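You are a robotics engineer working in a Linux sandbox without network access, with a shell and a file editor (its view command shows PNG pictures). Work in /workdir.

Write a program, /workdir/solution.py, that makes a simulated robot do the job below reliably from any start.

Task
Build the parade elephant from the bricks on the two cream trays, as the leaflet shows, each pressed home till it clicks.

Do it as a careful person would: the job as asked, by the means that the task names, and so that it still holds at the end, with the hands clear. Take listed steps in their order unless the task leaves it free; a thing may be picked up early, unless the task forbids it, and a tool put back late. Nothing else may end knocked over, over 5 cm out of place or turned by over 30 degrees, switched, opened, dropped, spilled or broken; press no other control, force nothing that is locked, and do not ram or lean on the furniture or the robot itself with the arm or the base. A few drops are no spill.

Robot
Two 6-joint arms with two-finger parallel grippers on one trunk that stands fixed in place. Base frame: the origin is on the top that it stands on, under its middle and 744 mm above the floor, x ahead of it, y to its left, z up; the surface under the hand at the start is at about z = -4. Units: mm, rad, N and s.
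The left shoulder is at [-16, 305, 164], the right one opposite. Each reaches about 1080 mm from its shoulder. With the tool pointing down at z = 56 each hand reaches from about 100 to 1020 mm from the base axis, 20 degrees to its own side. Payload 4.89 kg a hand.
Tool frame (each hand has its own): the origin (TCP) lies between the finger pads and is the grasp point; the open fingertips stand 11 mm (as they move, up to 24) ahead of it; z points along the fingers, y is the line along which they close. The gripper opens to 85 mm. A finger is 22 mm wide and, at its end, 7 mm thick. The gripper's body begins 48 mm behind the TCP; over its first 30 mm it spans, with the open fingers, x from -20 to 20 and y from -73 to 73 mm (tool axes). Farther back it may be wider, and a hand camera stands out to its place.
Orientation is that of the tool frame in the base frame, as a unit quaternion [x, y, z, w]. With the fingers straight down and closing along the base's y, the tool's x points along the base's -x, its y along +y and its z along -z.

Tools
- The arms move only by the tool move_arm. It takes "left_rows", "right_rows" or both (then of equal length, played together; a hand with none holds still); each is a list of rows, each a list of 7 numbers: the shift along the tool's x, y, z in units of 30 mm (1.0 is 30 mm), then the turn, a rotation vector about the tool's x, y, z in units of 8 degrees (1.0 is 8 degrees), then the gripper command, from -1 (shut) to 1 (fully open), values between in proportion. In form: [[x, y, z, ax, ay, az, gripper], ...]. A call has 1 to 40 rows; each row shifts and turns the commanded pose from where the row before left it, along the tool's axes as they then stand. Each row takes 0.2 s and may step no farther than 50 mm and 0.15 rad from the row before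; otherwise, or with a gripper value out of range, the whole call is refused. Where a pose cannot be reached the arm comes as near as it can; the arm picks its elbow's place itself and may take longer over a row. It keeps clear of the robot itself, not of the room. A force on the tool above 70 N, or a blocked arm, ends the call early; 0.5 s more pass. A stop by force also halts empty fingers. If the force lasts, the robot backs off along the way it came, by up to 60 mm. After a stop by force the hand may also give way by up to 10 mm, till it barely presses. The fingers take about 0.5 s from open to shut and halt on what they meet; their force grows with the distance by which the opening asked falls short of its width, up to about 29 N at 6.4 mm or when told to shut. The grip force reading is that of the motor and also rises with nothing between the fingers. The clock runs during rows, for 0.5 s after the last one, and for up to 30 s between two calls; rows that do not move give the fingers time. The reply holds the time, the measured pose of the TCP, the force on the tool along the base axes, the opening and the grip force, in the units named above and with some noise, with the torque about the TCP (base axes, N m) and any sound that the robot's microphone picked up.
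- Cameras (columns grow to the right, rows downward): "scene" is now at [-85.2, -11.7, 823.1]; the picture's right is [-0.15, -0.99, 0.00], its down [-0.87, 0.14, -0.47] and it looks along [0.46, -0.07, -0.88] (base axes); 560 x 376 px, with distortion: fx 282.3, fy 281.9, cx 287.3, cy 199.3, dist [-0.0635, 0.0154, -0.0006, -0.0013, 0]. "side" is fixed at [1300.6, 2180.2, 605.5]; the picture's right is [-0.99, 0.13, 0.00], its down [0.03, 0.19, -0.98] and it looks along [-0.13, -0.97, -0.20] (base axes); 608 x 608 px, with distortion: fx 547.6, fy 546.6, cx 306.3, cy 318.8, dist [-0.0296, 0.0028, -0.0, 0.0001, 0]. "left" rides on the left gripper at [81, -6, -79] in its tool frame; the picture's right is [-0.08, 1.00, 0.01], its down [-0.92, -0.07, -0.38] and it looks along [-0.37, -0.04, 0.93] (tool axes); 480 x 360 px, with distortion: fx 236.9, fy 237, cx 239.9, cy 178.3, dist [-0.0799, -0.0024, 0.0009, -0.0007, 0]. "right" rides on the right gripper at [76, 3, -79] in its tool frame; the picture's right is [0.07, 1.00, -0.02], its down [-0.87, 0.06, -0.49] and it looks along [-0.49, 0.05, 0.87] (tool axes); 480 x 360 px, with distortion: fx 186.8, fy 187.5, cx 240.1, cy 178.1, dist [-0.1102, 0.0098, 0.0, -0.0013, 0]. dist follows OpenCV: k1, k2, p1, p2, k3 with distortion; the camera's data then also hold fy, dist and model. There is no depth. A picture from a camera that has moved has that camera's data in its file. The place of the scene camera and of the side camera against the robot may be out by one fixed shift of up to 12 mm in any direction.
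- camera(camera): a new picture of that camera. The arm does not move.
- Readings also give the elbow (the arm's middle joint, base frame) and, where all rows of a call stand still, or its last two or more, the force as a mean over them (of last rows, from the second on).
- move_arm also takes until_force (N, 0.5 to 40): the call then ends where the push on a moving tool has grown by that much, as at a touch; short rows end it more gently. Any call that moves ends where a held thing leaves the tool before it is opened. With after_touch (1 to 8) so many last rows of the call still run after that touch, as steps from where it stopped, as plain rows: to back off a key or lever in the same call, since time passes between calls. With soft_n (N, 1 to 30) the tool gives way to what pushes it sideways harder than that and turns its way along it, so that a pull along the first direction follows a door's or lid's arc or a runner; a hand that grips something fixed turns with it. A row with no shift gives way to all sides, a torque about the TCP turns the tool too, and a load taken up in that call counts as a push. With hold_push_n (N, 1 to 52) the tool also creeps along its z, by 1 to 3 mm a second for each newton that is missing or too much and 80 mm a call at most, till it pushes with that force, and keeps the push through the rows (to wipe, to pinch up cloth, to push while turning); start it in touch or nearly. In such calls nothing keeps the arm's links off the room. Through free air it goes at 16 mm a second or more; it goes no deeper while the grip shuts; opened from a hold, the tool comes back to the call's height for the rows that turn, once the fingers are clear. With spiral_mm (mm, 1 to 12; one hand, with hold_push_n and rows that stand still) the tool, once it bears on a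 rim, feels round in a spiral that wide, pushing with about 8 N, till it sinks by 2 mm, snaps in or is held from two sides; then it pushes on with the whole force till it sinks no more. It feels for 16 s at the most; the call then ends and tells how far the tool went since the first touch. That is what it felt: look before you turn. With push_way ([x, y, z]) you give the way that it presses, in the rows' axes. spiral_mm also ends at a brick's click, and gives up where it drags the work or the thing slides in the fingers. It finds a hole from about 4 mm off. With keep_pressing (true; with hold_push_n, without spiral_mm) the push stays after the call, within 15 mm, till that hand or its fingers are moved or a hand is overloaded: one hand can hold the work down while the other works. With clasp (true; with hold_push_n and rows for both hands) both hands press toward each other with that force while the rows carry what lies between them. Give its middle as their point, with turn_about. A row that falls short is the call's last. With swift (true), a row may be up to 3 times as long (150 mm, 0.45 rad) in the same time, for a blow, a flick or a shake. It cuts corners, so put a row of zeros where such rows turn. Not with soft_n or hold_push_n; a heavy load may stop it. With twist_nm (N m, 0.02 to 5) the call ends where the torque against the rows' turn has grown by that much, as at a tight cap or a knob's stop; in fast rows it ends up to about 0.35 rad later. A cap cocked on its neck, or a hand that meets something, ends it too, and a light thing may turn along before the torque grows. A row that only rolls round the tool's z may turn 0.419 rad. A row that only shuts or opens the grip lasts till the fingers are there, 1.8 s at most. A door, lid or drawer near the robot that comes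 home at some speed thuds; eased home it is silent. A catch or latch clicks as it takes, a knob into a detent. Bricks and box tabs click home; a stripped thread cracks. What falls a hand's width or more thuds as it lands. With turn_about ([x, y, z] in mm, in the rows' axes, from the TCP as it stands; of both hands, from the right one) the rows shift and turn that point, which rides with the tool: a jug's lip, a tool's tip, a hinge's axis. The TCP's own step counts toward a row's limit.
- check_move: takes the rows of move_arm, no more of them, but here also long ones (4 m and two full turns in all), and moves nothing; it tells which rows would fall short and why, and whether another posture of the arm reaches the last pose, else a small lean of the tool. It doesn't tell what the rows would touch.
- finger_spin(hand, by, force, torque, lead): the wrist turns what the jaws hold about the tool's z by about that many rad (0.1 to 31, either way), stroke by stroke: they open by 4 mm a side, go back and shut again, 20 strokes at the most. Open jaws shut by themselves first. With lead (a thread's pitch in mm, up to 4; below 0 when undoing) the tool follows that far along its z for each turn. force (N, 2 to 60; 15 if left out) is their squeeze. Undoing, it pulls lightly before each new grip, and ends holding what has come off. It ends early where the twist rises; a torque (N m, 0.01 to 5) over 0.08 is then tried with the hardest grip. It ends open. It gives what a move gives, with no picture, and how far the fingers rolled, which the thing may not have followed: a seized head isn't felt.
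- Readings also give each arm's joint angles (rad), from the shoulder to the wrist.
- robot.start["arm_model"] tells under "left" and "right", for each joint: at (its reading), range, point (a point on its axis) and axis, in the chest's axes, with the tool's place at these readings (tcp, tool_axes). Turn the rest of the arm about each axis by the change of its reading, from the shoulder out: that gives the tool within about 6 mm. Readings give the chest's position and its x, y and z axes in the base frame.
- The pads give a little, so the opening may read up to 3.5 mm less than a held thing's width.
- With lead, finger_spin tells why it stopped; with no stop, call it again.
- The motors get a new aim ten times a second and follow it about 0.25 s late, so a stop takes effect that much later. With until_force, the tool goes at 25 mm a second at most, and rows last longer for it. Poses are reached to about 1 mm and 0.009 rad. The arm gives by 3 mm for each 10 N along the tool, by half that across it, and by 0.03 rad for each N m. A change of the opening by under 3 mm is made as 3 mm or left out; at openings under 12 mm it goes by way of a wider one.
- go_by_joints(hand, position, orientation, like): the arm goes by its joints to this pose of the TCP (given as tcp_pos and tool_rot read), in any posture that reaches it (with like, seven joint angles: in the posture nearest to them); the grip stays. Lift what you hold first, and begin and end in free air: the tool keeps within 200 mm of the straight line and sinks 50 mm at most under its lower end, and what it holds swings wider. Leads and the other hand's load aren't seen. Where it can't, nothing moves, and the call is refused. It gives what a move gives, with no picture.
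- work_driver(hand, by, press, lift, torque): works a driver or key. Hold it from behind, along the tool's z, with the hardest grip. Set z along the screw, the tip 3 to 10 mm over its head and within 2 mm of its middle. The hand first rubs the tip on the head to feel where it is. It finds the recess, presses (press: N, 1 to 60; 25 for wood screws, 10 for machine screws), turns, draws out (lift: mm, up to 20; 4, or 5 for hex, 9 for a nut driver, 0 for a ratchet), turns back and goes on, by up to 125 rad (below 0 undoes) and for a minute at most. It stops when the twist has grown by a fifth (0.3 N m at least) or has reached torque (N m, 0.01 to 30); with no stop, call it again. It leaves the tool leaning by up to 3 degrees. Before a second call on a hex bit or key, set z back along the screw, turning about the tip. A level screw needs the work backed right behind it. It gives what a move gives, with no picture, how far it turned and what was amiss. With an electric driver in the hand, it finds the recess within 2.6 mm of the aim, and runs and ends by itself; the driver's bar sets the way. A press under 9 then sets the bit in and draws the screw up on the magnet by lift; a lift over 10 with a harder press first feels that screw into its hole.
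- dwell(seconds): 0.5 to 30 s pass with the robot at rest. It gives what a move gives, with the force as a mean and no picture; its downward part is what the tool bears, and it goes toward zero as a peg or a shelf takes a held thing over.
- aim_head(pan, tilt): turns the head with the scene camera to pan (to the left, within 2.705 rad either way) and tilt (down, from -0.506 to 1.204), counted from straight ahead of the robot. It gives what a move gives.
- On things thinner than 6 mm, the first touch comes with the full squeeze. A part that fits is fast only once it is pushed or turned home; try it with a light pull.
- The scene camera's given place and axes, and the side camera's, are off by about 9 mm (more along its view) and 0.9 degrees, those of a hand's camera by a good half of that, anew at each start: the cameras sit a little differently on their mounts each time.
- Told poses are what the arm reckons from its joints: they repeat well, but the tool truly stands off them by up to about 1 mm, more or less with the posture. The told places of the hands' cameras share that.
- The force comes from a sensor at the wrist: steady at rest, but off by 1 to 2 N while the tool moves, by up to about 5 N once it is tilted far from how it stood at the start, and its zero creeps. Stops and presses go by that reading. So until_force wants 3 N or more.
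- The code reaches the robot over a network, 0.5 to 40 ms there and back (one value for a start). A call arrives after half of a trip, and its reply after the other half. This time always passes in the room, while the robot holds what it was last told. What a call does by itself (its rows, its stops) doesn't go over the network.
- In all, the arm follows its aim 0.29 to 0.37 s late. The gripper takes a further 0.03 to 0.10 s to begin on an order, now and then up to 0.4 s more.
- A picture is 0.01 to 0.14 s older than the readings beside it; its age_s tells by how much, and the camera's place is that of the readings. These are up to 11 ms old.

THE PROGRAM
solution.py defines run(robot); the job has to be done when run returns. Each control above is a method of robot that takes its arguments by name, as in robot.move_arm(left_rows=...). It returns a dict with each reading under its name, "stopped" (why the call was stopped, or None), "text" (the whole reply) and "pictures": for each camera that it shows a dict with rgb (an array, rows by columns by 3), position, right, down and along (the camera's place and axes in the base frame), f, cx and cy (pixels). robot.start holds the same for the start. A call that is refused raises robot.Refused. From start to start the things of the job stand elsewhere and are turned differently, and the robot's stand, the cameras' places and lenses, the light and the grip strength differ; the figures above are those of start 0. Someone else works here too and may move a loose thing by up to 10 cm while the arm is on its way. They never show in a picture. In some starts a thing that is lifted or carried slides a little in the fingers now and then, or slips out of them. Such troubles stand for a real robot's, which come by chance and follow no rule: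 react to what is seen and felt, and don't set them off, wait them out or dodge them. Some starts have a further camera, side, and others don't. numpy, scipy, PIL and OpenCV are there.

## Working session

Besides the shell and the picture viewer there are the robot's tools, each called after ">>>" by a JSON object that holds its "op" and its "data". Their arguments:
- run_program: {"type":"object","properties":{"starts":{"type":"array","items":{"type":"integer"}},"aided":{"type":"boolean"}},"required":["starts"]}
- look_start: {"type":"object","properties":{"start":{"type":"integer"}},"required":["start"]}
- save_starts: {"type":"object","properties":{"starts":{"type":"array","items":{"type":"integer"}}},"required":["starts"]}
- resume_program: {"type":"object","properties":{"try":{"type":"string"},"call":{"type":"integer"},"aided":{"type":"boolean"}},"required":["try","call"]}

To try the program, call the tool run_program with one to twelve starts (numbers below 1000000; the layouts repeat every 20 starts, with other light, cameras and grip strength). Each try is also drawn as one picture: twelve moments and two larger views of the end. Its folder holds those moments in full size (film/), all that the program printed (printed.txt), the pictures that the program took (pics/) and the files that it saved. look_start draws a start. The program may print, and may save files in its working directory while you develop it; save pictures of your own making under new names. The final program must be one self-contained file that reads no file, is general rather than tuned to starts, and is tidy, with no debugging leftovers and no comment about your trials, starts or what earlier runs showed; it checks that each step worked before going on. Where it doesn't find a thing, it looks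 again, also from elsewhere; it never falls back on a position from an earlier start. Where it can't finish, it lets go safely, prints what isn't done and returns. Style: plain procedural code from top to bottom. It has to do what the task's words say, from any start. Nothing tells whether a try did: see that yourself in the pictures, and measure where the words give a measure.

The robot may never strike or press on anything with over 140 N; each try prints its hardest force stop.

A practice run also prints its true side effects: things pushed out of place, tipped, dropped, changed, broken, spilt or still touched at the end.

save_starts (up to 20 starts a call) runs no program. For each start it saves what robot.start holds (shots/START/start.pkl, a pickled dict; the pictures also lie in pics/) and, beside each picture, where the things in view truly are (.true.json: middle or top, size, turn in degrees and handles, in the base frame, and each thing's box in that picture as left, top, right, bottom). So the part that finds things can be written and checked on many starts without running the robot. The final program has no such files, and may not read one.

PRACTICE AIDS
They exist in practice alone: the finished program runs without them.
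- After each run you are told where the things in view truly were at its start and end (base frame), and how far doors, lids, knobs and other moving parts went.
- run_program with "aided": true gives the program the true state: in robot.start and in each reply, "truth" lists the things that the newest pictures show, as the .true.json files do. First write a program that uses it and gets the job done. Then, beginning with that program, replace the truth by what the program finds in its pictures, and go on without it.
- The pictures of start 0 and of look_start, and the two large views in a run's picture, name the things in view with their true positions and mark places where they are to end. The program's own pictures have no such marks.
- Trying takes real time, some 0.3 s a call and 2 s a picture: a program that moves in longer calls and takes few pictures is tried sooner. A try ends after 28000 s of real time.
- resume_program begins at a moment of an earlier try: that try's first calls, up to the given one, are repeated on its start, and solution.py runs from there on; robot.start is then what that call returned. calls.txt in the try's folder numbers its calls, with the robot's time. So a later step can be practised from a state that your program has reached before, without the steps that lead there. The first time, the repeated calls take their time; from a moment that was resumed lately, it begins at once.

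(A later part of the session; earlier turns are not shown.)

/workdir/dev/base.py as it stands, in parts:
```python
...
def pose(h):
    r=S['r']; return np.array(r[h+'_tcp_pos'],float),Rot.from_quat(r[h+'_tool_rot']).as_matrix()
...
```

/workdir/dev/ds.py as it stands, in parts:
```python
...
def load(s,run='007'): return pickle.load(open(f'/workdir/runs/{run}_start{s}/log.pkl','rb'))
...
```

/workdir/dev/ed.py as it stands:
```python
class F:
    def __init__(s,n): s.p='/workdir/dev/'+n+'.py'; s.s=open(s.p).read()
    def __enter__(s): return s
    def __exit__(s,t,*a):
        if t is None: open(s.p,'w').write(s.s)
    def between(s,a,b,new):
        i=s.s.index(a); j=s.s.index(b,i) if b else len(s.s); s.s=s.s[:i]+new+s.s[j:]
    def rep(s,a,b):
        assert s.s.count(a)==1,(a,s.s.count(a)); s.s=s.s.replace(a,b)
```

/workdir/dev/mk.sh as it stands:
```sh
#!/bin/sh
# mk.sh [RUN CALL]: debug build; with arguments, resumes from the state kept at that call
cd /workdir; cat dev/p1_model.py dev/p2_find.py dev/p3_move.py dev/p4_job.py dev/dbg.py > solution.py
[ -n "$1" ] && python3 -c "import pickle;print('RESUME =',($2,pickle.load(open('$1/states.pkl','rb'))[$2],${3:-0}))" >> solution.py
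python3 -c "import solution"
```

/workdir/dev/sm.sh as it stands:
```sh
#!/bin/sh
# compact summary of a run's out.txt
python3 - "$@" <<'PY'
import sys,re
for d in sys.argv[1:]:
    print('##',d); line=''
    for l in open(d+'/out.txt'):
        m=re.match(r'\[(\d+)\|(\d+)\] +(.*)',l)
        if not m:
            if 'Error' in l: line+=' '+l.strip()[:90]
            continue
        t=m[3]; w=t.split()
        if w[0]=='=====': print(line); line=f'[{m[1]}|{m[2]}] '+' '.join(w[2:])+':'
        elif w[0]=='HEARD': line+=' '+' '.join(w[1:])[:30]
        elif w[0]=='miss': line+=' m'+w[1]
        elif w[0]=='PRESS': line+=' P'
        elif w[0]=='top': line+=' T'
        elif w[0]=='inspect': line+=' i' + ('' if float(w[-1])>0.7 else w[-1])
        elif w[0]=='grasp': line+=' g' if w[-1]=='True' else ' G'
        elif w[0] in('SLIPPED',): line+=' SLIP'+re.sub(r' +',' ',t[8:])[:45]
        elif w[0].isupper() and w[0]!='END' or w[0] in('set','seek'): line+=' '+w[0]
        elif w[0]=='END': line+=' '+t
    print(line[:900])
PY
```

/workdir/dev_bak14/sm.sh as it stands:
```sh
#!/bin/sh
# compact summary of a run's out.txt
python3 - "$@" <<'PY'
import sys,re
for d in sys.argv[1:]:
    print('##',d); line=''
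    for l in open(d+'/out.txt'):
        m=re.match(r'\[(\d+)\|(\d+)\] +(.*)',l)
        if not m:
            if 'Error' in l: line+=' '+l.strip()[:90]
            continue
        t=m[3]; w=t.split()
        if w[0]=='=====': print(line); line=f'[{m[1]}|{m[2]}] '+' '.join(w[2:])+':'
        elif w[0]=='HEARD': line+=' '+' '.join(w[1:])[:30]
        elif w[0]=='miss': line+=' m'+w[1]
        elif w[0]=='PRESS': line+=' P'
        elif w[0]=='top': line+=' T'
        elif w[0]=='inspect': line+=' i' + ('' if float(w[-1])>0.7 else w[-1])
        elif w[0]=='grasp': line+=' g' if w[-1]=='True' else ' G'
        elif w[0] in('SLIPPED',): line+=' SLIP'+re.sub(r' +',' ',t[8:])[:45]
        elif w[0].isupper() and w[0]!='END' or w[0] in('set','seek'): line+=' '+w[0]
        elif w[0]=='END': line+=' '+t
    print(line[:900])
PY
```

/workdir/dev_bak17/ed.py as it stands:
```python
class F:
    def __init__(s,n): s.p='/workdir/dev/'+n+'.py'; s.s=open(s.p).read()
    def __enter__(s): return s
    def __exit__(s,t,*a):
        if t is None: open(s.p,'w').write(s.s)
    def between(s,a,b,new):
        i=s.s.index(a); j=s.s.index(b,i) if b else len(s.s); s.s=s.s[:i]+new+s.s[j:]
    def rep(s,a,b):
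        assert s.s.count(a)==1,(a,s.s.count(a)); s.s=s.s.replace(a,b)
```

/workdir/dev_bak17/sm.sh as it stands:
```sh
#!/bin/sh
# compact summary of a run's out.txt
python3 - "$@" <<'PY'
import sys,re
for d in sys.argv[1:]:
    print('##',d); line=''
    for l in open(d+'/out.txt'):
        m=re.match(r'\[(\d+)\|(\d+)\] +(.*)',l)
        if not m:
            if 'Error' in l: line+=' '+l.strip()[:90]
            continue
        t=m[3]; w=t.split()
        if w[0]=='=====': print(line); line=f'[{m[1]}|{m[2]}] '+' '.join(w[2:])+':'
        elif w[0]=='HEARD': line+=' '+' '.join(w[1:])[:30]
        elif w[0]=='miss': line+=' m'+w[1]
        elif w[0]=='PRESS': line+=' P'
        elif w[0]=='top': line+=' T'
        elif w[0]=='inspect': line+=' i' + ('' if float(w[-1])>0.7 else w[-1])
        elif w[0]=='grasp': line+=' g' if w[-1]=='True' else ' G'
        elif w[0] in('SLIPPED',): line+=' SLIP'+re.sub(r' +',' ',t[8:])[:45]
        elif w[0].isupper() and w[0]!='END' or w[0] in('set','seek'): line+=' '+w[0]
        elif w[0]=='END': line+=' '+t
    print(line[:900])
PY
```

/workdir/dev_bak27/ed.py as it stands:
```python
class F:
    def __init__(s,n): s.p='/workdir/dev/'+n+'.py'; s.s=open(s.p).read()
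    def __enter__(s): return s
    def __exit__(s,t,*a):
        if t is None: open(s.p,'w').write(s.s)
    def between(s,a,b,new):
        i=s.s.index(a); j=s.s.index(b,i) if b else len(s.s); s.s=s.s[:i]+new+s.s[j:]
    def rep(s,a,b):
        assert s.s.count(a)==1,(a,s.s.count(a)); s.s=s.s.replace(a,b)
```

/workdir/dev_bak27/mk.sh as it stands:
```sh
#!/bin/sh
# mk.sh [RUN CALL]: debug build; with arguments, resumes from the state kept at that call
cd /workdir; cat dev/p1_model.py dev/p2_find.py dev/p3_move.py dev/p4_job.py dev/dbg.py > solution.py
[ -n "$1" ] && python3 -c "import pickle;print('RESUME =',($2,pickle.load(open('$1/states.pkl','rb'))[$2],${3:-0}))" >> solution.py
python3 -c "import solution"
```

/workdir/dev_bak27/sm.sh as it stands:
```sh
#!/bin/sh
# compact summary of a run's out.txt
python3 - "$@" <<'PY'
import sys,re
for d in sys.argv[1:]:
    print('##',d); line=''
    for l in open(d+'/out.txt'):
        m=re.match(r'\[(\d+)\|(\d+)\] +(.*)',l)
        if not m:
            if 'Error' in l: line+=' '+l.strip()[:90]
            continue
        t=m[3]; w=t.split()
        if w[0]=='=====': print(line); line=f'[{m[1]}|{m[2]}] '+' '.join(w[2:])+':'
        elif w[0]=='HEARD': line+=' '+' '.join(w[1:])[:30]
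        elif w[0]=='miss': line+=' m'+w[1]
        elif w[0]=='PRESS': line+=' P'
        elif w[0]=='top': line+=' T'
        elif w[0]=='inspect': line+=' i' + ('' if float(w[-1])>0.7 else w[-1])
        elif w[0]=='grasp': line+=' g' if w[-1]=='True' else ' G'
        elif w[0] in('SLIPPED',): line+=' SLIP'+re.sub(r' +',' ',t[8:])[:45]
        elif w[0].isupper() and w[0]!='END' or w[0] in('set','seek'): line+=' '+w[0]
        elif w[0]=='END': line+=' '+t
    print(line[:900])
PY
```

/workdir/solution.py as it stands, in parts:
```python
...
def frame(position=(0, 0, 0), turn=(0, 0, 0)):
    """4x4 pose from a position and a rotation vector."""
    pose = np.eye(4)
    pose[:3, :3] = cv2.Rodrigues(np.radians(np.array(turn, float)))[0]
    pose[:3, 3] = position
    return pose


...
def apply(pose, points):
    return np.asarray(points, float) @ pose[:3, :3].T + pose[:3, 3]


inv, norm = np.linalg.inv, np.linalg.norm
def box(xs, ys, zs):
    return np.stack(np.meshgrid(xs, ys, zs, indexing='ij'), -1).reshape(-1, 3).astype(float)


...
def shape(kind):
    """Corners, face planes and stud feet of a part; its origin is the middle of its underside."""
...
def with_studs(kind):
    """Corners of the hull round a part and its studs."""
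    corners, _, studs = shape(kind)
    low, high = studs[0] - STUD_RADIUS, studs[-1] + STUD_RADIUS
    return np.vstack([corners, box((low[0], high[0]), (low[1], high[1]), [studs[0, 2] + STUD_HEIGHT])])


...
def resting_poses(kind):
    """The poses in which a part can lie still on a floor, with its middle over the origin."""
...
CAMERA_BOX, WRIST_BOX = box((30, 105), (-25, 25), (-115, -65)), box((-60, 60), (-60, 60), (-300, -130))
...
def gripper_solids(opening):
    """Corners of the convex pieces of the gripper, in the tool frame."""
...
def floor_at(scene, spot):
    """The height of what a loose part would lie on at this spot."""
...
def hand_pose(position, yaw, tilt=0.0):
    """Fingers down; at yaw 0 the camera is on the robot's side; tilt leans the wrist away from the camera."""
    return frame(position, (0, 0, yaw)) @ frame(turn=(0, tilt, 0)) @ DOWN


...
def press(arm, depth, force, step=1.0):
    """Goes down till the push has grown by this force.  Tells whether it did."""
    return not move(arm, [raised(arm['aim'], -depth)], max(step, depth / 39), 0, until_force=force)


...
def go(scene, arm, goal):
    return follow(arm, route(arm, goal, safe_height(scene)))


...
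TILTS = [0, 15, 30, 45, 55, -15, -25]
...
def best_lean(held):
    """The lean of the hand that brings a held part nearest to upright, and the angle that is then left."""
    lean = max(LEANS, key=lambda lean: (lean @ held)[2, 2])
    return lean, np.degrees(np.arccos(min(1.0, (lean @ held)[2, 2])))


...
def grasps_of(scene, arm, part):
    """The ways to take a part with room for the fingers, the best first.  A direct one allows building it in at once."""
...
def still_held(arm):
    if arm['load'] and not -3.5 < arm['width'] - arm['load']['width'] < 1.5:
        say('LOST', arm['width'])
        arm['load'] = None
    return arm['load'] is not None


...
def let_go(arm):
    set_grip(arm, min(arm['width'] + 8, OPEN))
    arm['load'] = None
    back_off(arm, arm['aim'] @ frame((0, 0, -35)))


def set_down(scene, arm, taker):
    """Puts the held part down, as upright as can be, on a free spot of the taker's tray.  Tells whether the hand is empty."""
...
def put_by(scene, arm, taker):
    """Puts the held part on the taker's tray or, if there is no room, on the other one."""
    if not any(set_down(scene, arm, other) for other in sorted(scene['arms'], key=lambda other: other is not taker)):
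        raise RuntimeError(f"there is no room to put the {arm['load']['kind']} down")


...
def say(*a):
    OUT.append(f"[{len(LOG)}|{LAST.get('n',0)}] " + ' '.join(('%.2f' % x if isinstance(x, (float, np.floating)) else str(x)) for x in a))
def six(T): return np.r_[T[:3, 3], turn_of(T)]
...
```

```bash
cd /workdir/dev; cat > /tmp/e.py <<'EOF'
from ed import F
with F('p1_model') as f:
    f.rep('''CAMERA_BOX, WRIST_BOX = box((30, 105), (-25, 25), (-115, -65)), box((-60, 60), (-60, 60), (-300, -130))


''', '')
    f.rep('''def cast(planes''', '''@functools.cache
def hand_solids(opening):
    """The gripper's pieces, the camera and the wrist."""
    return gripper_solids(opening) + [box((30, 105), (-25, 25), (-115, -65)), box((-60, 60), (-60, 60), (-300, -130))]


def cast(planes''')
    f.rep('''def off_upright(kind, up):
    """How far a part leans when let go with this direction of its own upward, plus how far once it has toppled."""
    corners, settled = with_studs(kind) - shape(kind)[0].mean(0), np.array(up)
    for _ in range(200):
        settled = settled + 0.001 * corners[(corners @ settled).argmin()]
        settled /= norm(settled)
    return np.degrees(np.arccos(up[2])) + 45 * round(np.degrees(np.arccos(settled[2])) / 45)
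''', '''def toppled(kind, up):
    """Which of a part's own directions ends upward if it is let go with this one upward."""
    corners = with_studs(kind) - shape(kind)[0].mean(0)
    for _ in range(200):
        up = up + 0.001 * corners[(corners @ up).argmin()]
        up /= norm(up)
    return up


def off_upright(kind, pose):
    """How far a part leans in this pose, plus about how far it will once it is let go."""
    now, then = np.degrees(np.arccos(np.clip([pose[2, 2], toppled(kind, tuple(pose[2, :3].round(2)))[2]], -1, 1)))
    return now + 45 * round(then / 45)
''')
with F('p4_job') as f:
    f.rep('''TILTS = [0, 15, 30, 45, 55, -15, -25]
LEANS = [hand_pose((0, 0, 0), 0, tilt) for tilt in TILTS] +''', '''TILTS = [0, 15, 30, 45, 55, 68, -15, -25, -35, -60]
LEANS = [hand_pose((0, 0, 0), 0, tilt) for tilt in TILTS[:-2]] +''')
    f.rep('''for solid in gripper_solids(opening) + [CAMERA_BOX, WRIST_BOX]]''', '''for solid in hand_solids(opening)]''')
    f.rep('''    wrist, spot = apply(tool, (0, 0, -250))[:2], tool[:2, 3]
    return (norm(wrist - arm['base']) > max(240, norm(spot - arm['base']) - 110)
''', '''    wrist, spot = apply(tool, (0, 0, -250))[:2], tool[:2, 3]
    return (norm(wrist - arm['base']) > max(240, norm(spot - arm['base']) + (-110 if tool[2, 2] < -0.5 else 130))
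''')
    f.between('def best_lean(held)', 'def as_it_lies', '')
    f.rep('''apply(tool, np.vstack(gripper_solids(width + 2 * gap)))''', '''apply(tool, np.vstack(hand_solids(width + 2 * gap)))''')
    f.rep('''+ best_lean(held)[1] / 2)''', '''+ min(off_upright(kind, lean @ held) for lean in LEANS) / 2)''')
    f.rep('''def set_down(scene, arm, taker):
    """Puts the held part down, as upright as can be, on a free spot of the taker's tray.  Tells whether the hand is empty."""
    kind, tray = arm['load']['kind'], scene['trays'][taker['name']]
    lean = best_lean(arm['load']['pose'])[0]
''', '''def set_down(scene, arm, taker, lean):
    """Puts the held part down on a free spot of the taker's tray.  Tells whether the hand is empty."""
    kind, tray = arm['load']['kind'], scene['trays'][taker['name']]
''')
    f.rep('''apply(lean, np.vstack(gripper_solids(arm['width'])))''', '''apply(lean, np.vstack(hand_solids(arm['load']['width'])))''')
    f.rep('''say('set down', six(tool), cost, best_lean(arm['load']['pose'])[1])''', '''say('set down', six(tool), cost, off_upright(kind, lying), np.degrees(np.arccos(-tool[2, 2].clip(-1, 1))))''')
    f.rep('''    """Puts the held part on the taker's tray or, if there is no room, on the other one."""
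    if not any(set_down(scene, arm, other) for other in sorted(scene['arms'], key=lambda other: other is not taker)):
''', '''    """Puts the held part down as upright as can be, on the taker's tray or, if there is no room, on the other one."""
    leans = sorted(LEANS, key=lambda lean: off_upright(arm['load']['kind'], lean @ arm['load']['pose']))
    takers = sorted(scene['arms'], key=lambda other: other is not taker)
    if not any(set_down(scene, arm, other, lean) for lean in leans for other in takers):
''')
    f.rep('''    if still_held(arm) and not any(set_down(scene, arm, taker) for taker in scene['arms']):
        press(arm, arm['aim'][2, 3] - scene['table'], 4)
        let_go(arm)
''', '''    try:
        if still_held(arm):
            put_by(scene, arm, arm)
    except RuntimeError:
        press(arm, arm['aim'][2, 3] - scene['table'], 4)
        let_go(arm)
''')
EOF
PYTHONPATH=. python3 /tmp/e.py && ./mk.sh; cd ..; cat > dev/t27.py <<'EOF'
import sys; sys.path.insert(0,'/workdir'); import time
from solution import *
S=pickle.load(open('runs/029_start29/states.pkl','rb')); sc=pickle.loads(S[min(S)]); arm=sc['arms'][1]
sc['loose']=[p for p in sc['loose'] if norm(p['pose'][:2,3]-(380,-260))>70]
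for kind in ['grey 2x2','grey 2x6','red 2x4','pink slope','red plate','orange plate']:
    for rest in resting_poses(kind):
      for yaw in (20,110):
        part={'kind':kind,'pose':frame((380,-260,floor_at(sc,(380,-260))),(0,0,yaw))@rest}
        t=time.time(); G=grasps_of(sc,arm,part); dt=time.time()-t
        if not G: print(kind,rest[2,:3],'none'); continue
        g=G[0]; lean=min(LEANS,key=lambda l:off_upright(kind,l@g['held']))
        print(kind,rest[2,:3],len(G),[round(float(x),1) for x in g['dbg']],'lean %.0f'%np.degrees(np.arccos(-lean[2,2])),'%.0f'%off_upright(kind,lean@g['held']),toppled(kind,tuple((lean@g['held'])[2,:3])),'%.1fs'%dt)
EOF
python3 dev/t27.py
```

```text
grey 2x2 [0. 0. 1.] 376 [0.0, 0.0, 6.5, 5.0, 0.0, 26.5] lean 0 0 [0. 0. 1.] 0.4s
grey 2x2 [0. 0. 1.] 376 [270.0, 0.0, 6.5, 5.0, 0.0, 26.5] lean 0 0 [0. 0. 1.] 0.4s
grey 2x2 [-0.  0. -1.] 376 [90.0, 0.0, 6.5, 5.0, -35.0, 17.1] lean 68 167 [ 1. -0. -0.] 0.4s
grey 2x2 [-0.  0. -1.] 376 [0.0, 0.0, 6.5, 5.0, -35.0, 17.1] lean 68 167 [-1. -0. -0.] 0.4s
grey 2x2 [-0.   -0.78 -0.62] 186 [270.0, 0.0, 11.8, 5.0, 0.0, 13.9] lean 68 22 [-0.  0.  1.] 0.3s
grey 2x2 [-0.   -0.78 -0.62] 96 [270.0, 0.0, 11.8, 5.0, 15.0, 32.2] lean 68 37 [ 0.02 -0.    1.  ] 0.2s
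grey 2x2 [ 0. -1.  0.] 256 [270.0, 0.0, 11.8, 5.0, -35.0, 18.3] lean 55 0 [0. 0. 1.] 0.3s
grey 2x2 [ 0. -1.  0.] 344 [270.0, 0.0, 11.8, 5.0, -25.0, 30.0] lean 68 3 [-0.02  0.    1.  ] 0.4s
grey 2x2 [-0.78  0.   -0.62] 38 [90.0, -8.0, 15.8, 5.0, 45.0, 1.0] lean 48 42 [0. 0. 1.] 0.1s
grey 2x2 [-0.78  0.   -0.62] 186 [180.0, 0.0, 11.8, 5.0, 0.0, 13.9] lean 68 22 [-0.  0.  1.] 0.3s
grey 2x2 [-1.  0.  0.] 348 [270.0, 0.0, 11.8, 5.0, 0.0, 29.9] lean 48 42 [0.   0.01 1.  ] 0.3s
grey 2x2 [-1.  0.  0.] 256 [180.0, 0.0, 11.8, 5.0, -35.0, 18.3] lean 55 0 [0. 0. 1.] 0.3s
grey 2x6 [0. 0. 1.] 104 [0.0, 0.0, 6.5, 5.0, 0.0, 26.5] lean 0 0 [0. 0. 1.] 0.1s
grey 2x6 [0. 0. 1.] 426 [180.0, 0.0, 6.5, 5.0, 0.0, 26.9] lean 0 0 [0. 0. 1.] 0.5s
grey 2x6 [-0.  0. -1.] 104 [180.0, 0.0, 6.5, 5.0, -25.0, 25.3] lean 68 177 [1. 0. 0.] 0.1s
grey 2x6 [-0.  0. -1.] 426 [0.0, 0.0, 6.5, 5.0, -35.0, 17.1] lean 68 77 [-0.05  0.    1.  ] 0.5s
grey 2x6 [-0.   -0.78 -0.62] 58 [0.0, 0.0, 15.8, 5.0, 0.0, 15.3] lean 48 42 [ 0.   -0.02  1.  ] 0.2s
grey 2x6 [-0.   -0.78 -0.62] 60 [180.0, 0.0, 15.8, 5.0, -25.0, 13.7] lean 48 42 [ 0.   -0.02  1.  ] 0.2s
grey 2x6 [ 0. -1.  0.] 104 [0.0, 0.0, 11.8, 5.0, 0.0, 27.4] lean 48 42 [ 0.   -0.02  1.  ] 0.1s
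grey 2x6 [ 0. -1.  0.] 428 [180.0, 0.0, 11.8, 5.0, 0.0, 29.9] lean 48 42 [ 0.   -0.02  1.  ] 0.5s
grey 2x6 [-1.  0.  0.] 368 [270.0, 0.0, 75.8, 5.0, 0.0, 50.0] lean 48 42 [-0. -0.  1.] 0.5s
grey 2x6 [-1.  0.  0.] 268 [180.0, 0.0, 75.8, 5.0, -35.0, 50.0] lean 55 0 [-0. -0.  1.] 0.3s
red 2x4 [0. 0. 1.] 400 [0.0, 0.0, 6.5, 5.0, 0.0, 26.5] lean 0 0 [0. 0. 1.] 0.5s
red 2x4 [0. 0. 1.] 504 [180.0, 0.0, 6.5, 5.0, 0.0, 26.9] lean 0 0 [0. 0. 1.] 0.6s
red 2x4 [-0.  0. -1.] 400 [90.0, 0.0, 6.5, 5.0, -35.0, 16.4] lean 68 167 [-0.  1. -0.] 0.5s
red 2x4 [-0.  0. -1.] 504 [0.0, 0.0, 6.5, 5.0, -35.0, 17.1] lean 68 167 [-1. -0.  0.] 0.6s
red 2x4 [-0.   -0.78 -0.62] 201 [270.0, 0.0, 11.8, 5.0, 0.0, 9.9] lean 68 22 [ 0. -0.  1.] 0.3s
red 2x4 [-0.   -0.78 -0.62] 112 [270.0, 0.0, 11.8, 5.0, 15.0, 20.9] lean 68 37 [ 0.   -0.02  1.  ] 0.2s
red 2x4 [ 0. -1.  0.] 284 [270.0, 0.0, 11.8, 5.0, -35.0, 18.3] lean 55 0 [ 0. -0.  1.] 0.3s
red 2x4 [ 0. -1.  0.] 476 [270.0, 0.0, 11.8, 5.0, -25.0, 21.2] lean 68 3 [0.   0.02 1.  ] 0.5s
red 2x4 [-1.  0.  0.] 356 [270.0, 0.0, 43.8, 5.0, 0.0, 35.2] lean 48 42 [0.03 0.   1.  ] 0.5s
red 2x4 [-1.  0.  0.] 262 [180.0, 0.0, 43.8, 5.0, -35.0, 37.3] lean 55 0 [-0. -0.  1.] 0.3s
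pink slope [1. 0. 0.] 348 [0.0, 0.0, 11.8, 5.0, -25.0, 30.3] lean 68 3 [0.02 0.   1.  ] 0.4s
pink slope [1. 0. 0.] 256 [0.0, 0.0, 11.8, 5.0, -35.0, 16.2] lean 55 0 [0. 0. 1.] 0.3s
pink slope [0. 1. 0.] 256 [90.0, 0.0, 11.8, 5.0, -35.0, 16.2] lean 55 0 [0. 0. 1.] 0.3s
pink slope [0. 1. 0.] 348 [180.0, 0.0, 11.8, 5.0, 0.0, 29.9] lean 48 42 [-0.    0.02  1.  ] 0.4s
pink slope [0. 0. 1.] 222 [0.0, 0.0, 6.5, 5.0, 0.0, 26.5] lean 0 0 [0. 0. 1.] 0.3s
pink slope [0. 0. 1.] 338 [180.0, 0.0, 6.5, 5.0, 0.0, 26.9] lean 0 0 [0. 0. 1.] 0.4s
pink slope [ 0. -1.  0.] 256 [270.0, 0.0, 11.8, 5.0, -35.0, 17.8] lean 55 0 [ 0. -0.  1.] 0.3s
pink slope [ 0. -1.  0.] 348 [270.0, 0.0, 11.8, 5.0, -25.0, 30.3] lean 68 3 [ 0.   -0.02  1.  ] 0.4s
pink slope [-0.66  0.   -0.75] 53 [90.0, 0.0, 6.5, 5.0, 55.0, 22.6] lean 25 235 [-0.66  0.01 -0.75] 0.1s
pink slope [-0.66  0.   -0.75] 142 [270.0, 0.0, 6.5, 5.0, -60.0, 24.3] lean 68 52 [0.01 0.   1.  ] 0.2s
red plate [0. 0. 1.] 184 [0.0, 0.0, 1.2, 5.0, 0.0, 26.4] lean 0 0 [-0. -0.  1.] 0.2s
red plate [0. 0. 1.] 184 [270.0, 0.0, 1.2, 5.0, 0.0, 26.4] lean 0 0 [-0. -0.  1.] 0.2s
red plate [-0.  0. -1.] 184 [90.0, 0.0, 1.2, 5.0, -35.0, 14.0] lean 68 122 [0.61 0.   0.79] 0.3s
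red plate [-0.  0. -1.] 184 [0.0, 0.0, 1.2, 5.0, -35.0, 14.0] lean 68 122 [-0.61  0.    0.79] 0.2s
red plate [ 0. -1.  0.] 496 [270.0, 0.0, 11.8, 5.0, -35.0, 18.3] lean 55 0 [-0. -0.  1.] 0.6s
red plate [ 0. -1.  0.] 404 [270.0, 0.0, 11.8, 5.0, -25.0, 30.0] lean 68 3 [0.01 0.   1.  ] 0.4s
red plate [-1.  0.  0.] 408 [270.0, 0.0, 11.8, 5.0, 0.0, 29.4] lean 48 42 [-0.    0.01  1.  ] 0.4s
red plate [-1.  0.  0.] 496 [180.0, 0.0, 11.8, 5.0, -35.0, 18.3] lean 55 0 [-0. -0.  1.] 0.5s
orange plate [0. 0. 1.] 192 [0.0, 0.0, 1.2, 5.0, 0.0, 26.4] lean 0 0 [-0. -0.  1.] 0.3s
orange plate [0. 0. 1.] 241 [180.0, 0.0, 1.2, 5.0, 0.0, 26.8] lean 0 0 [-0. -0.  1.] 0.3s
orange plate [-0.  0. -1.] 192 [90.0, 0.0, 1.2, 5.0, -35.0, 12.0] lean 68 122 [-0.    0.61  0.79] 0.3s
orange plate [-0.  0. -1.] 241 [0.0, 0.0, 1.2, 5.0, -35.0, 14.0] lean 68 77 [ 0. -0.  1.] 0.3s
orange plate [ 0. -1.  0.] 528 [270.0, 0.0, 11.8, 5.0, -35.0, 18.3] lean 55 0 [-0.  0.  1.] 0.6s
orange plate [ 0. -1.  0.] 536 [270.0, 0.0, 11.8, 5.0, -25.0, 21.2] lean 68 3 [ 0.   -0.01  1.  ] 0.6s
orange plate [-1.  0.  0.] 416 [270.0, 0.0, 43.8, 5.0, 0.0, 38.5] lean 48 42 [-0.01  0.    1.  ] 0.5s
orange plate [-1.  0.  0.] 510 [180.0, 0.0, 43.8, 5.0, -35.0, 37.3] lean 55 0 [0. 0. 1.] 0.6s
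```

```bash
cd /workdir/dev; cat > /tmp/e.py <<'EOF'
from ed import F
with F('p1_model') as f:
    f.between('def off_upright', 'def tip_ahead', '')
with F('p4_job') as f:
    f.rep('def as_it_lies', '''def awkwardness(kind, held, lean):
    """How ill a lean of the hand suits to put a held part down: by the part's lean, before and after it is let go."""
    up = (lean @ held)[2, :3]
    before, after = np.degrees(np.arccos(np.clip([up[2], toppled(kind, tuple(up.round(2)))[2]], -1, 1)))
    return before ** 2 / 90 + 45 * round(after / 45) + 25 * (lean[2, 2] > -0.5)


def as_it_lies''')
    f.rep('min(off_upright(kind, lean @ held) for lean in LEANS)', 'min(awkwardness(kind, held, lean) for lean in LEANS)')
    f.rep("off_upright(arm['load']['kind'], lean @ arm['load']['pose'])", "awkwardness(arm['load']['kind'], arm['load']['pose'], lean)")
    f.rep("off_upright(kind, lying)", "np.degrees(np.arccos(lying[2, 2].clip(-1, 1)))")
EOF
PYTHONPATH=. python3 /tmp/e.py && ./mk.sh; cd ..; sed -i "s/off_upright(kind,l@g\['held'\])/awkwardness(kind,g['held'],l)/; s/off_upright(kind,lean@g\['held'\])/awkwardness(kind,g['held'],lean)/" dev/t27.py; python3 dev/t27.py | awk 'NR%2==0 || /slope/' ; cat dev/hook_drop2.py >> solution.py; python3 -c "import solution"; rm -f runs/027_*/log.pkl
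```

```text
grey 2x2 [0. 0. 1.] 376 [270.0, 0.0, 6.5, 5.0, 0.0, 26.5] lean 0 0 [0. 0. 1.] 0.4s
grey 2x2 [-0.  0. -1.] 376 [0.0, 0.0, 6.5, 5.0, -35.0, 17.1] lean 55 180 [-1.  0.  0.] 0.4s
grey 2x2 [-0.   -0.78 -0.62] 96 [180.0, 0.0, 15.8, 5.0, -25.0, 13.7] lean 48 20 [0.   0.02 1.  ] 0.2s
grey 2x2 [ 0. -1.  0.] 344 [270.0, 0.0, 11.8, 5.0, -25.0, 30.0] lean 55 1 [-0.  0.  1.] 0.4s
grey 2x2 [-0.78  0.   -0.62] 186 [180.0, 0.0, 11.8, 5.0, 0.0, 13.9] lean 55 14 [0.01 0.   1.  ] 0.3s
grey 2x2 [-1.  0.  0.] 256 [180.0, 0.0, 11.8, 5.0, -25.0, 21.2] lean 55 1 [-0.  0.  1.] 0.3s
grey 2x6 [0. 0. 1.] 426 [180.0, 0.0, 6.5, 5.0, 0.0, 26.9] lean 0 0 [0. 0. 1.] 0.5s
grey 2x6 [-0.  0. -1.] 426 [0.0, 0.0, 6.5, 5.0, -35.0, 17.1] lean 68 91 [-0.05  0.    1.  ] 0.5s
grey 2x6 [-0.   -0.78 -0.62] 60 [180.0, 0.0, 15.8, 5.0, -25.0, 13.7] lean 48 20 [ 0.   -0.02  1.  ] 0.2s
grey 2x6 [ 0. -1.  0.] 428 [180.0, 0.0, 11.8, 5.0, 0.0, 29.9] lean 48 20 [ 0.   -0.02  1.  ] 0.5s
grey 2x6 [-1.  0.  0.] 268 [180.0, 0.0, 75.8, 5.0, -25.0, 50.0] lean 55 1 [0. 0. 1.] 0.3s
red 2x4 [0. 0. 1.] 504 [180.0, 0.0, 6.5, 5.0, 0.0, 26.9] lean 0 0 [0. 0. 1.] 0.6s
red 2x4 [-0.  0. -1.] 504 [0.0, 0.0, 6.5, 5.0, -35.0, 17.1] lean 55 180 [-1.  0.  0.] 0.6s
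red 2x4 [-0.   -0.78 -0.62] 112 [180.0, 0.0, 15.8, 5.0, -25.0, 13.7] lean 48 20 [-0.    0.02  1.  ] 0.2s
red 2x4 [ 0. -1.  0.] 476 [270.0, 0.0, 11.8, 5.0, -25.0, 21.2] lean 55 1 [-0.  0.  1.] 0.5s
red 2x4 [-1.  0.  0.] 262 [180.0, 0.0, 43.8, 5.0, -25.0, 39.4] lean 55 1 [ 0. -0.  1.] 0.3s
pink slope [1. 0. 0.] 348 [0.0, 0.0, 11.8, 5.0, -25.0, 30.3] lean 55 1 [-0.  0.  1.] 0.5s
pink slope [1. 0. 0.] 256 [0.0, 0.0, 11.8, 5.0, -25.0, 31.1] lean 55 1 [-0.  0.  1.] 0.3s
pink slope [0. 1. 0.] 256 [90.0, 0.0, 11.8, 5.0, -25.0, 31.1] lean 55 1 [-0. -0.  1.] 0.3s
pink slope [0. 1. 0.] 348 [180.0, 0.0, 11.8, 5.0, 0.0, 29.9] lean 48 20 [-0.    0.02  1.  ] 0.4s
pink slope [0. 0. 1.] 222 [0.0, 0.0, 6.5, 5.0, 0.0, 26.5] lean 0 0 [0. 0. 1.] 0.3s
pink slope [0. 0. 1.] 338 [180.0, 0.0, 6.5, 5.0, 0.0, 26.9] lean 0 0 [0. 0. 1.] 0.4s
pink slope [ 0. -1.  0.] 256 [270.0, 0.0, 11.8, 5.0, -25.0, 20.6] lean 55 1 [-0.  0.  1.] 0.3s
pink slope [ 0. -1.  0.] 348 [270.0, 0.0, 11.8, 5.0, -25.0, 30.3] lean 55 1 [-0.  0.  1.] 0.4s
pink slope [-0.66  0.   -0.75] 53 [90.0, 0.0, 6.5, 5.0, 55.0, 22.6] lean 25 246 [-0.66  0.01 -0.75] 0.1s
pink slope [-0.66  0.   -0.75] 142 [270.0, 0.0, 6.5, 5.0, -60.0, 24.3] lean 68 55 [0.01 0.   1.  ] 0.2s
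red plate [0. 0. 1.] 184 [270.0, 0.0, 1.2, 5.0, 0.0, 26.4] lean 0 0 [-0. -0.  1.] 0.2s
red plate [-0.  0. -1.] 184 [0.0, 0.0, 1.2, 5.0, -35.0, 14.0] lean 68 136 [-0.61  0.    0.79] 0.2s
red plate [ 0. -1.  0.] 404 [270.0, 0.0, 11.8, 5.0, -25.0, 30.0] lean 55 1 [0.02 0.   1.  ] 0.5s
red plate [-1.  0.  0.] 496 [180.0, 0.0, 11.8, 5.0, -25.0, 21.2] lean 55 1 [0.02 0.   1.  ] 0.5s
orange plate [0. 0. 1.] 241 [180.0, 0.0, 1.2, 5.0, 0.0, 26.8] lean 0 0 [-0. -0.  1.] 0.3s
orange plate [-0.  0. -1.] 241 [0.0, 0.0, 1.2, 5.0, -35.0, 14.0] lean 68 91 [ 0. -0.  1.] 0.3s
orange plate [ 0. -1.  0.] 536 [270.0, 0.0, 11.8, 5.0, -25.0, 21.2] lean 55 1 [-0.    0.02  1.  ] 0.6s
orange plate [-1.  0.  0.] 510 [180.0, 0.0, 43.8, 5.0, -25.0, 39.4] lean 55 1 [0.01 0.   1.  ] 0.6s
```

>>> {"op": "run_program", "data": {"starts": [23,26,29,35], "aided": true}}

```text
start 23: the program ran to its end; ended at 654 s after 411 calls; force stops 0; side effects: none; picture: runs/030_start23/film.png
truly, at the start (base frame, mm): green base plate middle [383.0, -132.0, -3.0], turned 178.0 degrees; grey two-by-two brick middle [356.0, 217.0, 8.0], turned 58.0 degrees; grey two-by-two brick middle [479.0, 47.0, 8.0], turned -25.0 degrees; grey two-by-two brick middle [280.0, -375.0, 8.0], turned -70.0 degrees; grey two-by-two brick middle [374.0, 288.0, 8.0], turned -10.0 degrees; grey two-by-two brick middle [331.0, -408.0, 8.0], turned -77.0 degrees; grey two-by-two brick middle [380.0, 93.0, 8.0], turned 141.0 degrees; grey two-by-six brick middle [364.0, -283.0, 8.0], turned 84.0 degrees; grey two-by-two brick middle [199.0, 113.0, 4.0], turned -110.0 degrees; red two-by-four brick middle [396.0, -405.0, 8.0], turned -156.0 degrees; grey two-by-two sloped brick middle [241.0, -434.0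, 8.0], turned -40.0 degrees; grey two-by-four brick middle [487.0, 232.0, 8.0], turned -84.0 degrees; pink two-by-two sloped brick middle [514.0, 139.0, 8.0], turned 175.0 degrees; pink two-by-two sloped brick middle [335.0, -465.0, 8.0], turned -103.0 degrees; grey two-by-two sloped brick middle [428.0, -261.0, 8.0], turned -114.0 degrees; yellow two-by-two brick middle [331.0, 121.0, 8.0], turned 133.0 degrees
truly, at the end (base frame, mm): green base plate middle [383.0, -132.0, -3.0], turned 178.0 degrees; grey two-by-two brick middle [362.0, 223.0, 8.0], turned 48.0 degrees; grey two-by-two brick middle [479.0, 47.0, 8.0], turned -25.0 degrees; grey two-by-two brick middle [280.0, -375.0, 8.0], turned -70.0 degrees; grey two-by-two brick middle [374.0, 288.0, 8.0], turned -10.0 degrees; grey two-by-two brick middle [331.0, -408.0, 8.0], turned -77.0 degrees; grey two-by-two brick middle [380.0, 93.0, 8.0], turned 141.0 degrees; grey two-by-six brick middle [354.0, -314.0, 8.0], turned -1.0 degrees; grey two-by-two brick middle [199.0, 113.0, 4.0], turned -110.0 degrees; red two-by-four brick middle [396.0, -405.0, 8.0], turned -156.0 degrees; grey two-by-two sloped brick middle [241.0, -434.0, 8.0], turned -40.0 degrees; grey two-by-four brick middle [487.0, 232.0, 8.0], turned -84.0 degrees; pink two-by-two sloped brick middle [335.0, 92.0, 12.0], turned -13.0 degrees; pink two-by-two sloped brick middle [292.0, -252.0, 8.0], turned -100.0 degrees; grey two-by-two sloped brick middle [429.0, -261.0, 8.0], turned -114.0 degrees; yellow two-by-two brick middle [313.0, 148.0, 8.0], turned -19.0 degrees
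Stopped: test over.  Not done: grey 2x2 (step 2), grey 2x2 (step 2), grey 2x2 (step 2), grey 2x2 (step 3), grey 2x2 (step 3), grey 2x2 (step 3), grey 2x2 (step 4), grey 2x6 (step 4), red 2x4 (step 5), grey 2x4 (step 6), grey slope (step 6), pink slope (step 7), pink slope (step 7), yellow 2x2 (step 8), grey slope (step 8), orange plate (step 9), red plate (step 9).

start 26: the program ran to its end; ended at 1015 s after 600 calls; force stops 0; side effects: none; picture: runs/030_start26/film.png
truly, at the start (base frame, mm): green base plate middle [283.0, -33.0, 5.0], turned 172.0 degrees; grey two-by-two brick middle [166.0, 135.0, 16.0], turned 79.0 degrees; grey two-by-two brick middle [186.0, 301.0, 16.0], turned -150.0 degrees; grey two-by-two brick middle [247.0, 200.0, 16.0], turned -79.0 degrees; grey two-by-two brick middle [313.0, 204.0, 16.0], turned 130.0 degrees; grey two-by-two brick middle [407.0, -388.0, 16.0], turned 21.0 degrees; grey two-by-two brick middle [228.0, -378.0, 16.0], turned -77.0 degrees; grey two-by-six brick middle [363.0, -237.0, 16.0], turned 152.0 degrees; grey two-by-two brick middle [79.0, 250.0, 12.0], turned 162.0 degrees; red two-by-four brick middle [218.0, -265.0, 16.0], turned 11.0 degrees; grey two-by-two sloped brick middle [265.0, 290.0, 16.0], turned -2.0 degrees; grey two-by-four brick middle [359.0, 327.0, 16.0], turned -161.0 degrees; pink two-by-two sloped brick middle [216.0, -330.0, 16.0], turned -106.0 degrees; pink two-by-two sloped brick middle [408.0, -312.0, 16.0], turned 127.0 degrees; grey two-by-two sloped brick middle [321.0, -396.0, 16.0], turned 86.0 degrees; yellow two-by-two brick middle [191.0, 246.0, 16.0], turned -71.0 degrees
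truly, at the end (base frame, mm): green base plate middle [283.0, -33.0, 5.0], turned 172.0 degrees; grey two-by-two brick middle [165.0, 134.0, 16.0], turned 80.0 degrees; grey two-by-two brick middle [186.0, 301.0, 16.0], turned -150.0 degrees; grey two-by-two brick middle [247.0, 200.0, 16.0], turned -79.0 degrees; grey two-by-two brick middle [313.0, 204.0, 16.0], turned 130.0 degrees; grey two-by-two brick middle [407.0, -390.0, 16.0], turned 24.0 degrees; grey two-by-two brick middle [228.0, -379.0, 16.0], turned -77.0 degrees; grey two-by-six brick middle [363.0, -237.0, 16.0], turned 152.0 degrees; grey two-by-two brick middle [79.0, 250.0, 12.0], turned 162.0 degrees; red two-by-four brick middle [216.0, -264.0, 16.0], turned 12.0 degrees; grey two-by-two sloped brick middle [265.0, 290.0, 16.0], turned -2.0 degrees; grey two-by-four brick middle [341.0, 292.0, 16.0], turned 180.0 degrees; pink two-by-two sloped brick middle [206.0, -180.0, 20.0], turned -177.0 degrees; pink two-by-two sloped brick middle [372.0, -316.0, 16.0], turned -100.0 degrees; grey two-by-two sloped brick middle [321.0, -396.0, 16.0], turned 86.0 degrees; yellow two-by-two brick middle [356.0, 147.0, 16.0], turned -90.0 degrees
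Stopped: test over.  Not done: grey 2x2 (step 2), grey 2x2 (step 2), grey 2x2 (step 2), grey 2x2 (step 3), grey 2x2 (step 3), grey 2x2 (step 3), grey 2x2 (step 4), grey 2x6 (step 4), red 2x4 (step 5), grey 2x4 (step 6), grey slope (step 6), pink slope (step 7), pink slope (step 7), yellow 2x2 (step 8), grey slope (step 8), orange plate (step 9), red plate (step 9).

start 29: the program ran to its end; ended at 2337 s after 1345 calls; force stops 0; side effects: none; picture: runs/030_start29/film.png
truly, at the start (base frame, mm): green base plate middle [257.0, -2.0, -1.0], turned 35.0 degrees; grey two-by-two brick middle [377.0, 359.0, 10.0], turned 28.0 degrees; grey two-by-two brick middle [444.0, -280.0, 10.0], turned -60.0 degrees; grey two-by-two brick middle [238.0, -170.0, 10.0], turned -81.0 degrees; grey two-by-two brick middle [290.0, 362.0, 10.0], turned 41.0 degrees; grey two-by-two brick middle [410.0, 175.0, 10.0], turned -72.0 degrees; grey two-by-two brick middle [321.0, 197.0, 10.0], turned 0.0 degrees; grey two-by-six brick middle [350.0, -379.0, 10.0], turned -168.0 degrees; grey two-by-two brick middle [132.0, 206.0, 6.0], turned -95.0 degrees; red two-by-four brick middle [443.0, 345.0, 10.0], turned 90.0 degrees; grey two-by-four brick middle [242.0, -254.0, 10.0], turned -66.0 degrees; pink two-by-two sloped brick middle [413.0, -180.0, 10.0], turned 128.0 degrees; pink two-by-two sloped brick middle [360.0, 253.0, 10.0], turned 166.0 degrees; grey two-by-two sloped brick middle [213.0, 276.0, 10.0], turned -3.0 degrees; yellow two-by-two brick middle [376.0, -253.0, 10.0], turned 19.0 degrees; orange two-by-four building plate middle [333.0, -171.0, 3.0], turned -177.0 degrees
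truly, at the end (base frame, mm): green base plate middle [257.0, -2.0, -1.0], turned 35.0 degrees; grey two-by-two brick middle [377.0, 359.0, 10.0], turned 28.0 degrees; grey two-by-two brick middle [444.0, -280.0, 10.0], turned -60.0 degrees; grey two-by-two brick middle [238.0, -170.0, 10.0], turned -81.0 degrees; grey two-by-two brick middle [290.0, 362.0, 10.0], turned 41.0 degrees; grey two-by-two brick middle [410.0, 175.0, 10.0], turned -72.0 degrees; grey two-by-two brick middle [321.0, 197.0, 10.0], turned 0.0 degrees; grey two-by-six brick middle [350.0, -379.0, 10.0], turned -168.0 degrees; grey two-by-two brick middle [132.0, 206.0, 6.0], turned -95.0 degrees; red two-by-four brick middle [444.0, 345.0, 10.0], turned 90.0 degrees; grey two-by-two sloped brick middle [232.0, -355.0, 10.0], turned 74.0 degrees; grey two-by-four brick middle [241.0, -255.0, 10.0], turned -66.0 degrees; pink two-by-two sloped brick middle [449.0, -182.0, 4.0], turned 49.0 degrees; pink two-by-two sloped brick middle [356.0, 276.0, 10.0], turned -80.0 degrees; grey two-by-two sloped brick middle [213.0, 276.0, 10.0], turned -3.0 degrees; yellow two-by-two brick middle [340.0, -284.0, 10.0], turned -90.0 degrees
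Stopped: test over.  Not done: grey 2x2 (step 2), grey 2x2 (step 2), grey 2x2 (step 2), grey 2x2 (step 3), grey 2x2 (step 3), grey 2x2 (step 3), grey 2x2 (step 4), grey 2x6 (step 4), red 2x4 (step 5), grey 2x4 (step 6), grey slope (step 6), pink slope (step 7), pink slope (step 7), yellow 2x2 (step 8), grey slope (step 8), orange plate (step 9), red plate (step 9).

start 35: the program ran to its end; ended at 2713 s after 1632 calls; force stops 0; side effects: none; picture: runs/030_start35/film.png
truly, at the start (base frame, mm): green base plate middle [386.0, -71.0, 4.0], turned -46.0 degrees; grey two-by-two brick middle [291.0, -350.0, 15.0], turned 0.0 degrees; grey two-by-two brick middle [456.0, 103.0, 15.0], turned 44.0 degrees; grey two-by-two brick middle [286.0, -244.0, 15.0], turned 74.0 degrees; grey two-by-two brick middle [449.0, 271.0, 15.0], turned -114.0 degrees; grey two-by-two brick middle [347.0, 308.0, 15.0], turned 104.0 degrees; grey two-by-two brick middle [465.0, -422.0, 15.0], turned -8.0 degrees; grey two-by-six brick middle [469.0, -287.0, 15.0], turned 147.0 degrees; grey two-by-two brick middle [155.0, 121.0, 11.0], turned -113.0 degrees; red two-by-four brick middle [362.0, -417.0, 15.0], turned -154.0 degrees; grey two-by-two sloped brick middle [394.0, 131.0, 15.0], turned -117.0 degrees; grey two-by-four brick middle [363.0, 238.0, 15.0], turned 13.0 degrees; pink two-by-two sloped brick middle [280.0, -297.0, 15.0], turned 0.0 degrees; pink two-by-two sloped brick middle [275.0, 200.0, 15.0], turned -11.0 degrees; grey two-by-two sloped brick middle [251.0, 267.0, 15.0], turned -13.0 degrees; yellow two-by-two brick middle [299.0, -440.0, 15.0], turned -95.0 degrees
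truly, at the end (base frame, mm): green base plate middle [386.0, -71.0, 4.0], turned -46.0 degrees; grey two-by-two brick middle [291.0, -350.0, 15.0], turned 0.0 degrees; grey two-by-two brick middle [456.0, 103.0, 15.0], turned 44.0 degrees; grey two-by-two brick middle [286.0, -244.0, 15.0], turned 74.0 degrees; grey two-by-two brick middle [449.0, 271.0, 15.0], turned -114.0 degrees; grey two-by-two brick middle [347.0, 308.0, 15.0], turned 104.0 degrees; grey two-by-two brick middle [465.0, -422.0, 15.0], turned -8.0 degrees; grey two-by-six brick middle [450.0, -267.0, 15.0], turned 180.0 degrees; grey two-by-two brick middle [152.0, 120.0, 11.0], turned -113.0 degrees; red two-by-four brick middle [362.0, -417.0, 15.0], turned -154.0 degrees; grey two-by-two sloped brick middle [394.0, 131.0, 15.0], turned -117.0 degrees; grey two-by-four brick middle [171.0, 146.0, 29.0], turned -151.0 degrees; pink two-by-two sloped brick middle [362.0, -243.0, 15.0], turned 79.0 degrees; pink two-by-two sloped brick middle [252.0, 222.0, 15.0], turned 74.0 degrees; grey two-by-two sloped brick middle [252.0, 269.0, 15.0], turned -14.0 degrees; yellow two-by-two brick middle [415.0, -348.0, 15.0], turned 3.0 degrees
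Stopped: test over.  Not done: grey 2x2 (step 2), grey 2x2 (step 2), grey 2x2 (step 2), grey 2x2 (step 3), grey 2x2 (step 3), grey 2x2 (step 3), grey 2x2 (step 4), grey 2x6 (step 4), red 2x4 (step 5), grey 2x4 (step 6), grey slope (step 6), pink slope (step 7), pink slope (step 7), yellow 2x2 (step 8), grey slope (step 8), orange plate (step 9), red plate (step 9).
```

```bash
cd /workdir; dev/sm.sh runs/030_* | sed 's/FALLEN/F/g; s/SURVEY/S/g' | cut -c1-330
```

```text
## runs/030_start23
 seek seek S
[24|84] drop yellow 2x2: i g DROPPED
[26|97] get yellow 2x2: i0.24 F i0.23 S i0.53 F i G set i0.28 F i G set i g GOT set
[46|188] drop pink slope: i g thud DROPPED i g thud DROPPED
[50|216] get pink slope: i0.28 F i0.61 S i g GOT set
[64|271] drop grey 2x6: i g DROPPED
[66|284] get grey 2x6: i0.06 F i0.14 S i g GOT set
[80|339] drop red plate: i g thud DROPPED
[82|354] get red plate: i0.29 F i0.34 S i g GOT set END time 653.90 cpu 170.88
## runs/030_start26
 seek seek S
[24|84] drop yellow 2x2: i G set i g DROPPED
[28|112] get yellow 2x2: i0.35 F i0.25 S i g GOT set
[42|167] drop pink slope: i g DROPPED i G set i g thud DROPPED
[48|213] get pink slope: i0.30 F i0.24 S i0.43 F i G set i0.40 F i G set i g GOT set
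[68|304] drop orange plate: i0.06 F i0.23 S i G set i g DROPPED
[84|372] get orange plate: i0.26 F i0.20 S i0.58 F i G set i0.20 F i0.32 S i0.33 F i0.53 S i0.59 F i g GOT set
[126|528] drop grey 2x4: i g DROPPED
[128|543] get grey 2x4: i0.16 F i0.23 S i g GOT set END time 1014.70 cpu 282.78
## runs/030_start29
 seek seek S
[24|84] drop yellow 2x2: i g DROPPED
[26|99] get yellow 2x2: i0.23 F i0.26 S i0.57 F i G set i0.24 F i G set i g GOT set
[46|204] drop pink slope: i g DROPPED i g thud DROPPED
[50|232] get pink slope: i0.46 F i i0.38 F i G set i g GOT set
[57|271] drop red plate: i g thud DROPPED
[59|284] get red plate: i0.70 F i i0.69 F i G set i0.24 F i0.23 S i0.67 F i G set i0.25 F i0.28 S i0.66 F i G set i0.25 F i0.32 S i0.65 F i G set i0.23 F i0.32 S i0.66 F i G set i0.25 F i0.33 S i0.67 F i G set i0.23 F i0.33 S i0.66 F i G set i0.24 F i0.22 S i0.66 F i G set i0.22 F i0.33 S i0.66 F i G set i0.26 F i0.30 S i0.66 F 
[286|1160] drop orange plate: i G set i g DROPPED
[290|1190] get orange plate: i0.13 F i0.60 S i0.61 F i G set i0.31 F i0.56 S i0.57 F i G set i g GOT set END time 2337.40 cpu 693.14
## runs/030_start35
 seek seek S
[24|84] drop yellow 2x2: i g DROPPED
[26|101] get yellow 2x2: i0.20 F i0.21 S i0.49 F i G set i0.25 F i G set i g GOT set
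[46|192] drop pink slope: i g thud DROPPED i g thud DROPPED
[50|220] get pink slope: i0.22 F i0.28 S i G set i g GOT set
[66|292] drop grey 2x4: i g thud DROPPED
[68|307] get grey 2x4: i0.11 F i0.16 S i0.36 F i0.33 S i0.40 F i0.37 S i0.12 F i0.48 S i0.30 F i0.29 S i0.28 F i0.28 S i0.23 F i0.27 S i0.30 F i0.35 S i0.15 F i0.29 S i0.25 F i0.24 S i0.21 F i0.22 S i0.31 F i0.35 S i0.22 F i0.23 S i0.29 F i0.31 S i0.28 F i0.30 S i0.12 F i0.12 S i0.11 F i0.30 S i0.35 F i0.32 S i0.24 F i0.19 S i0.
[438|1557] drop grey 2x6: i g DROPPED
[440|1572] get grey 2x6: i0.09 F i0.14 S i0.68 F i g GOT set END time 2713.10 cpu 1062.27
```

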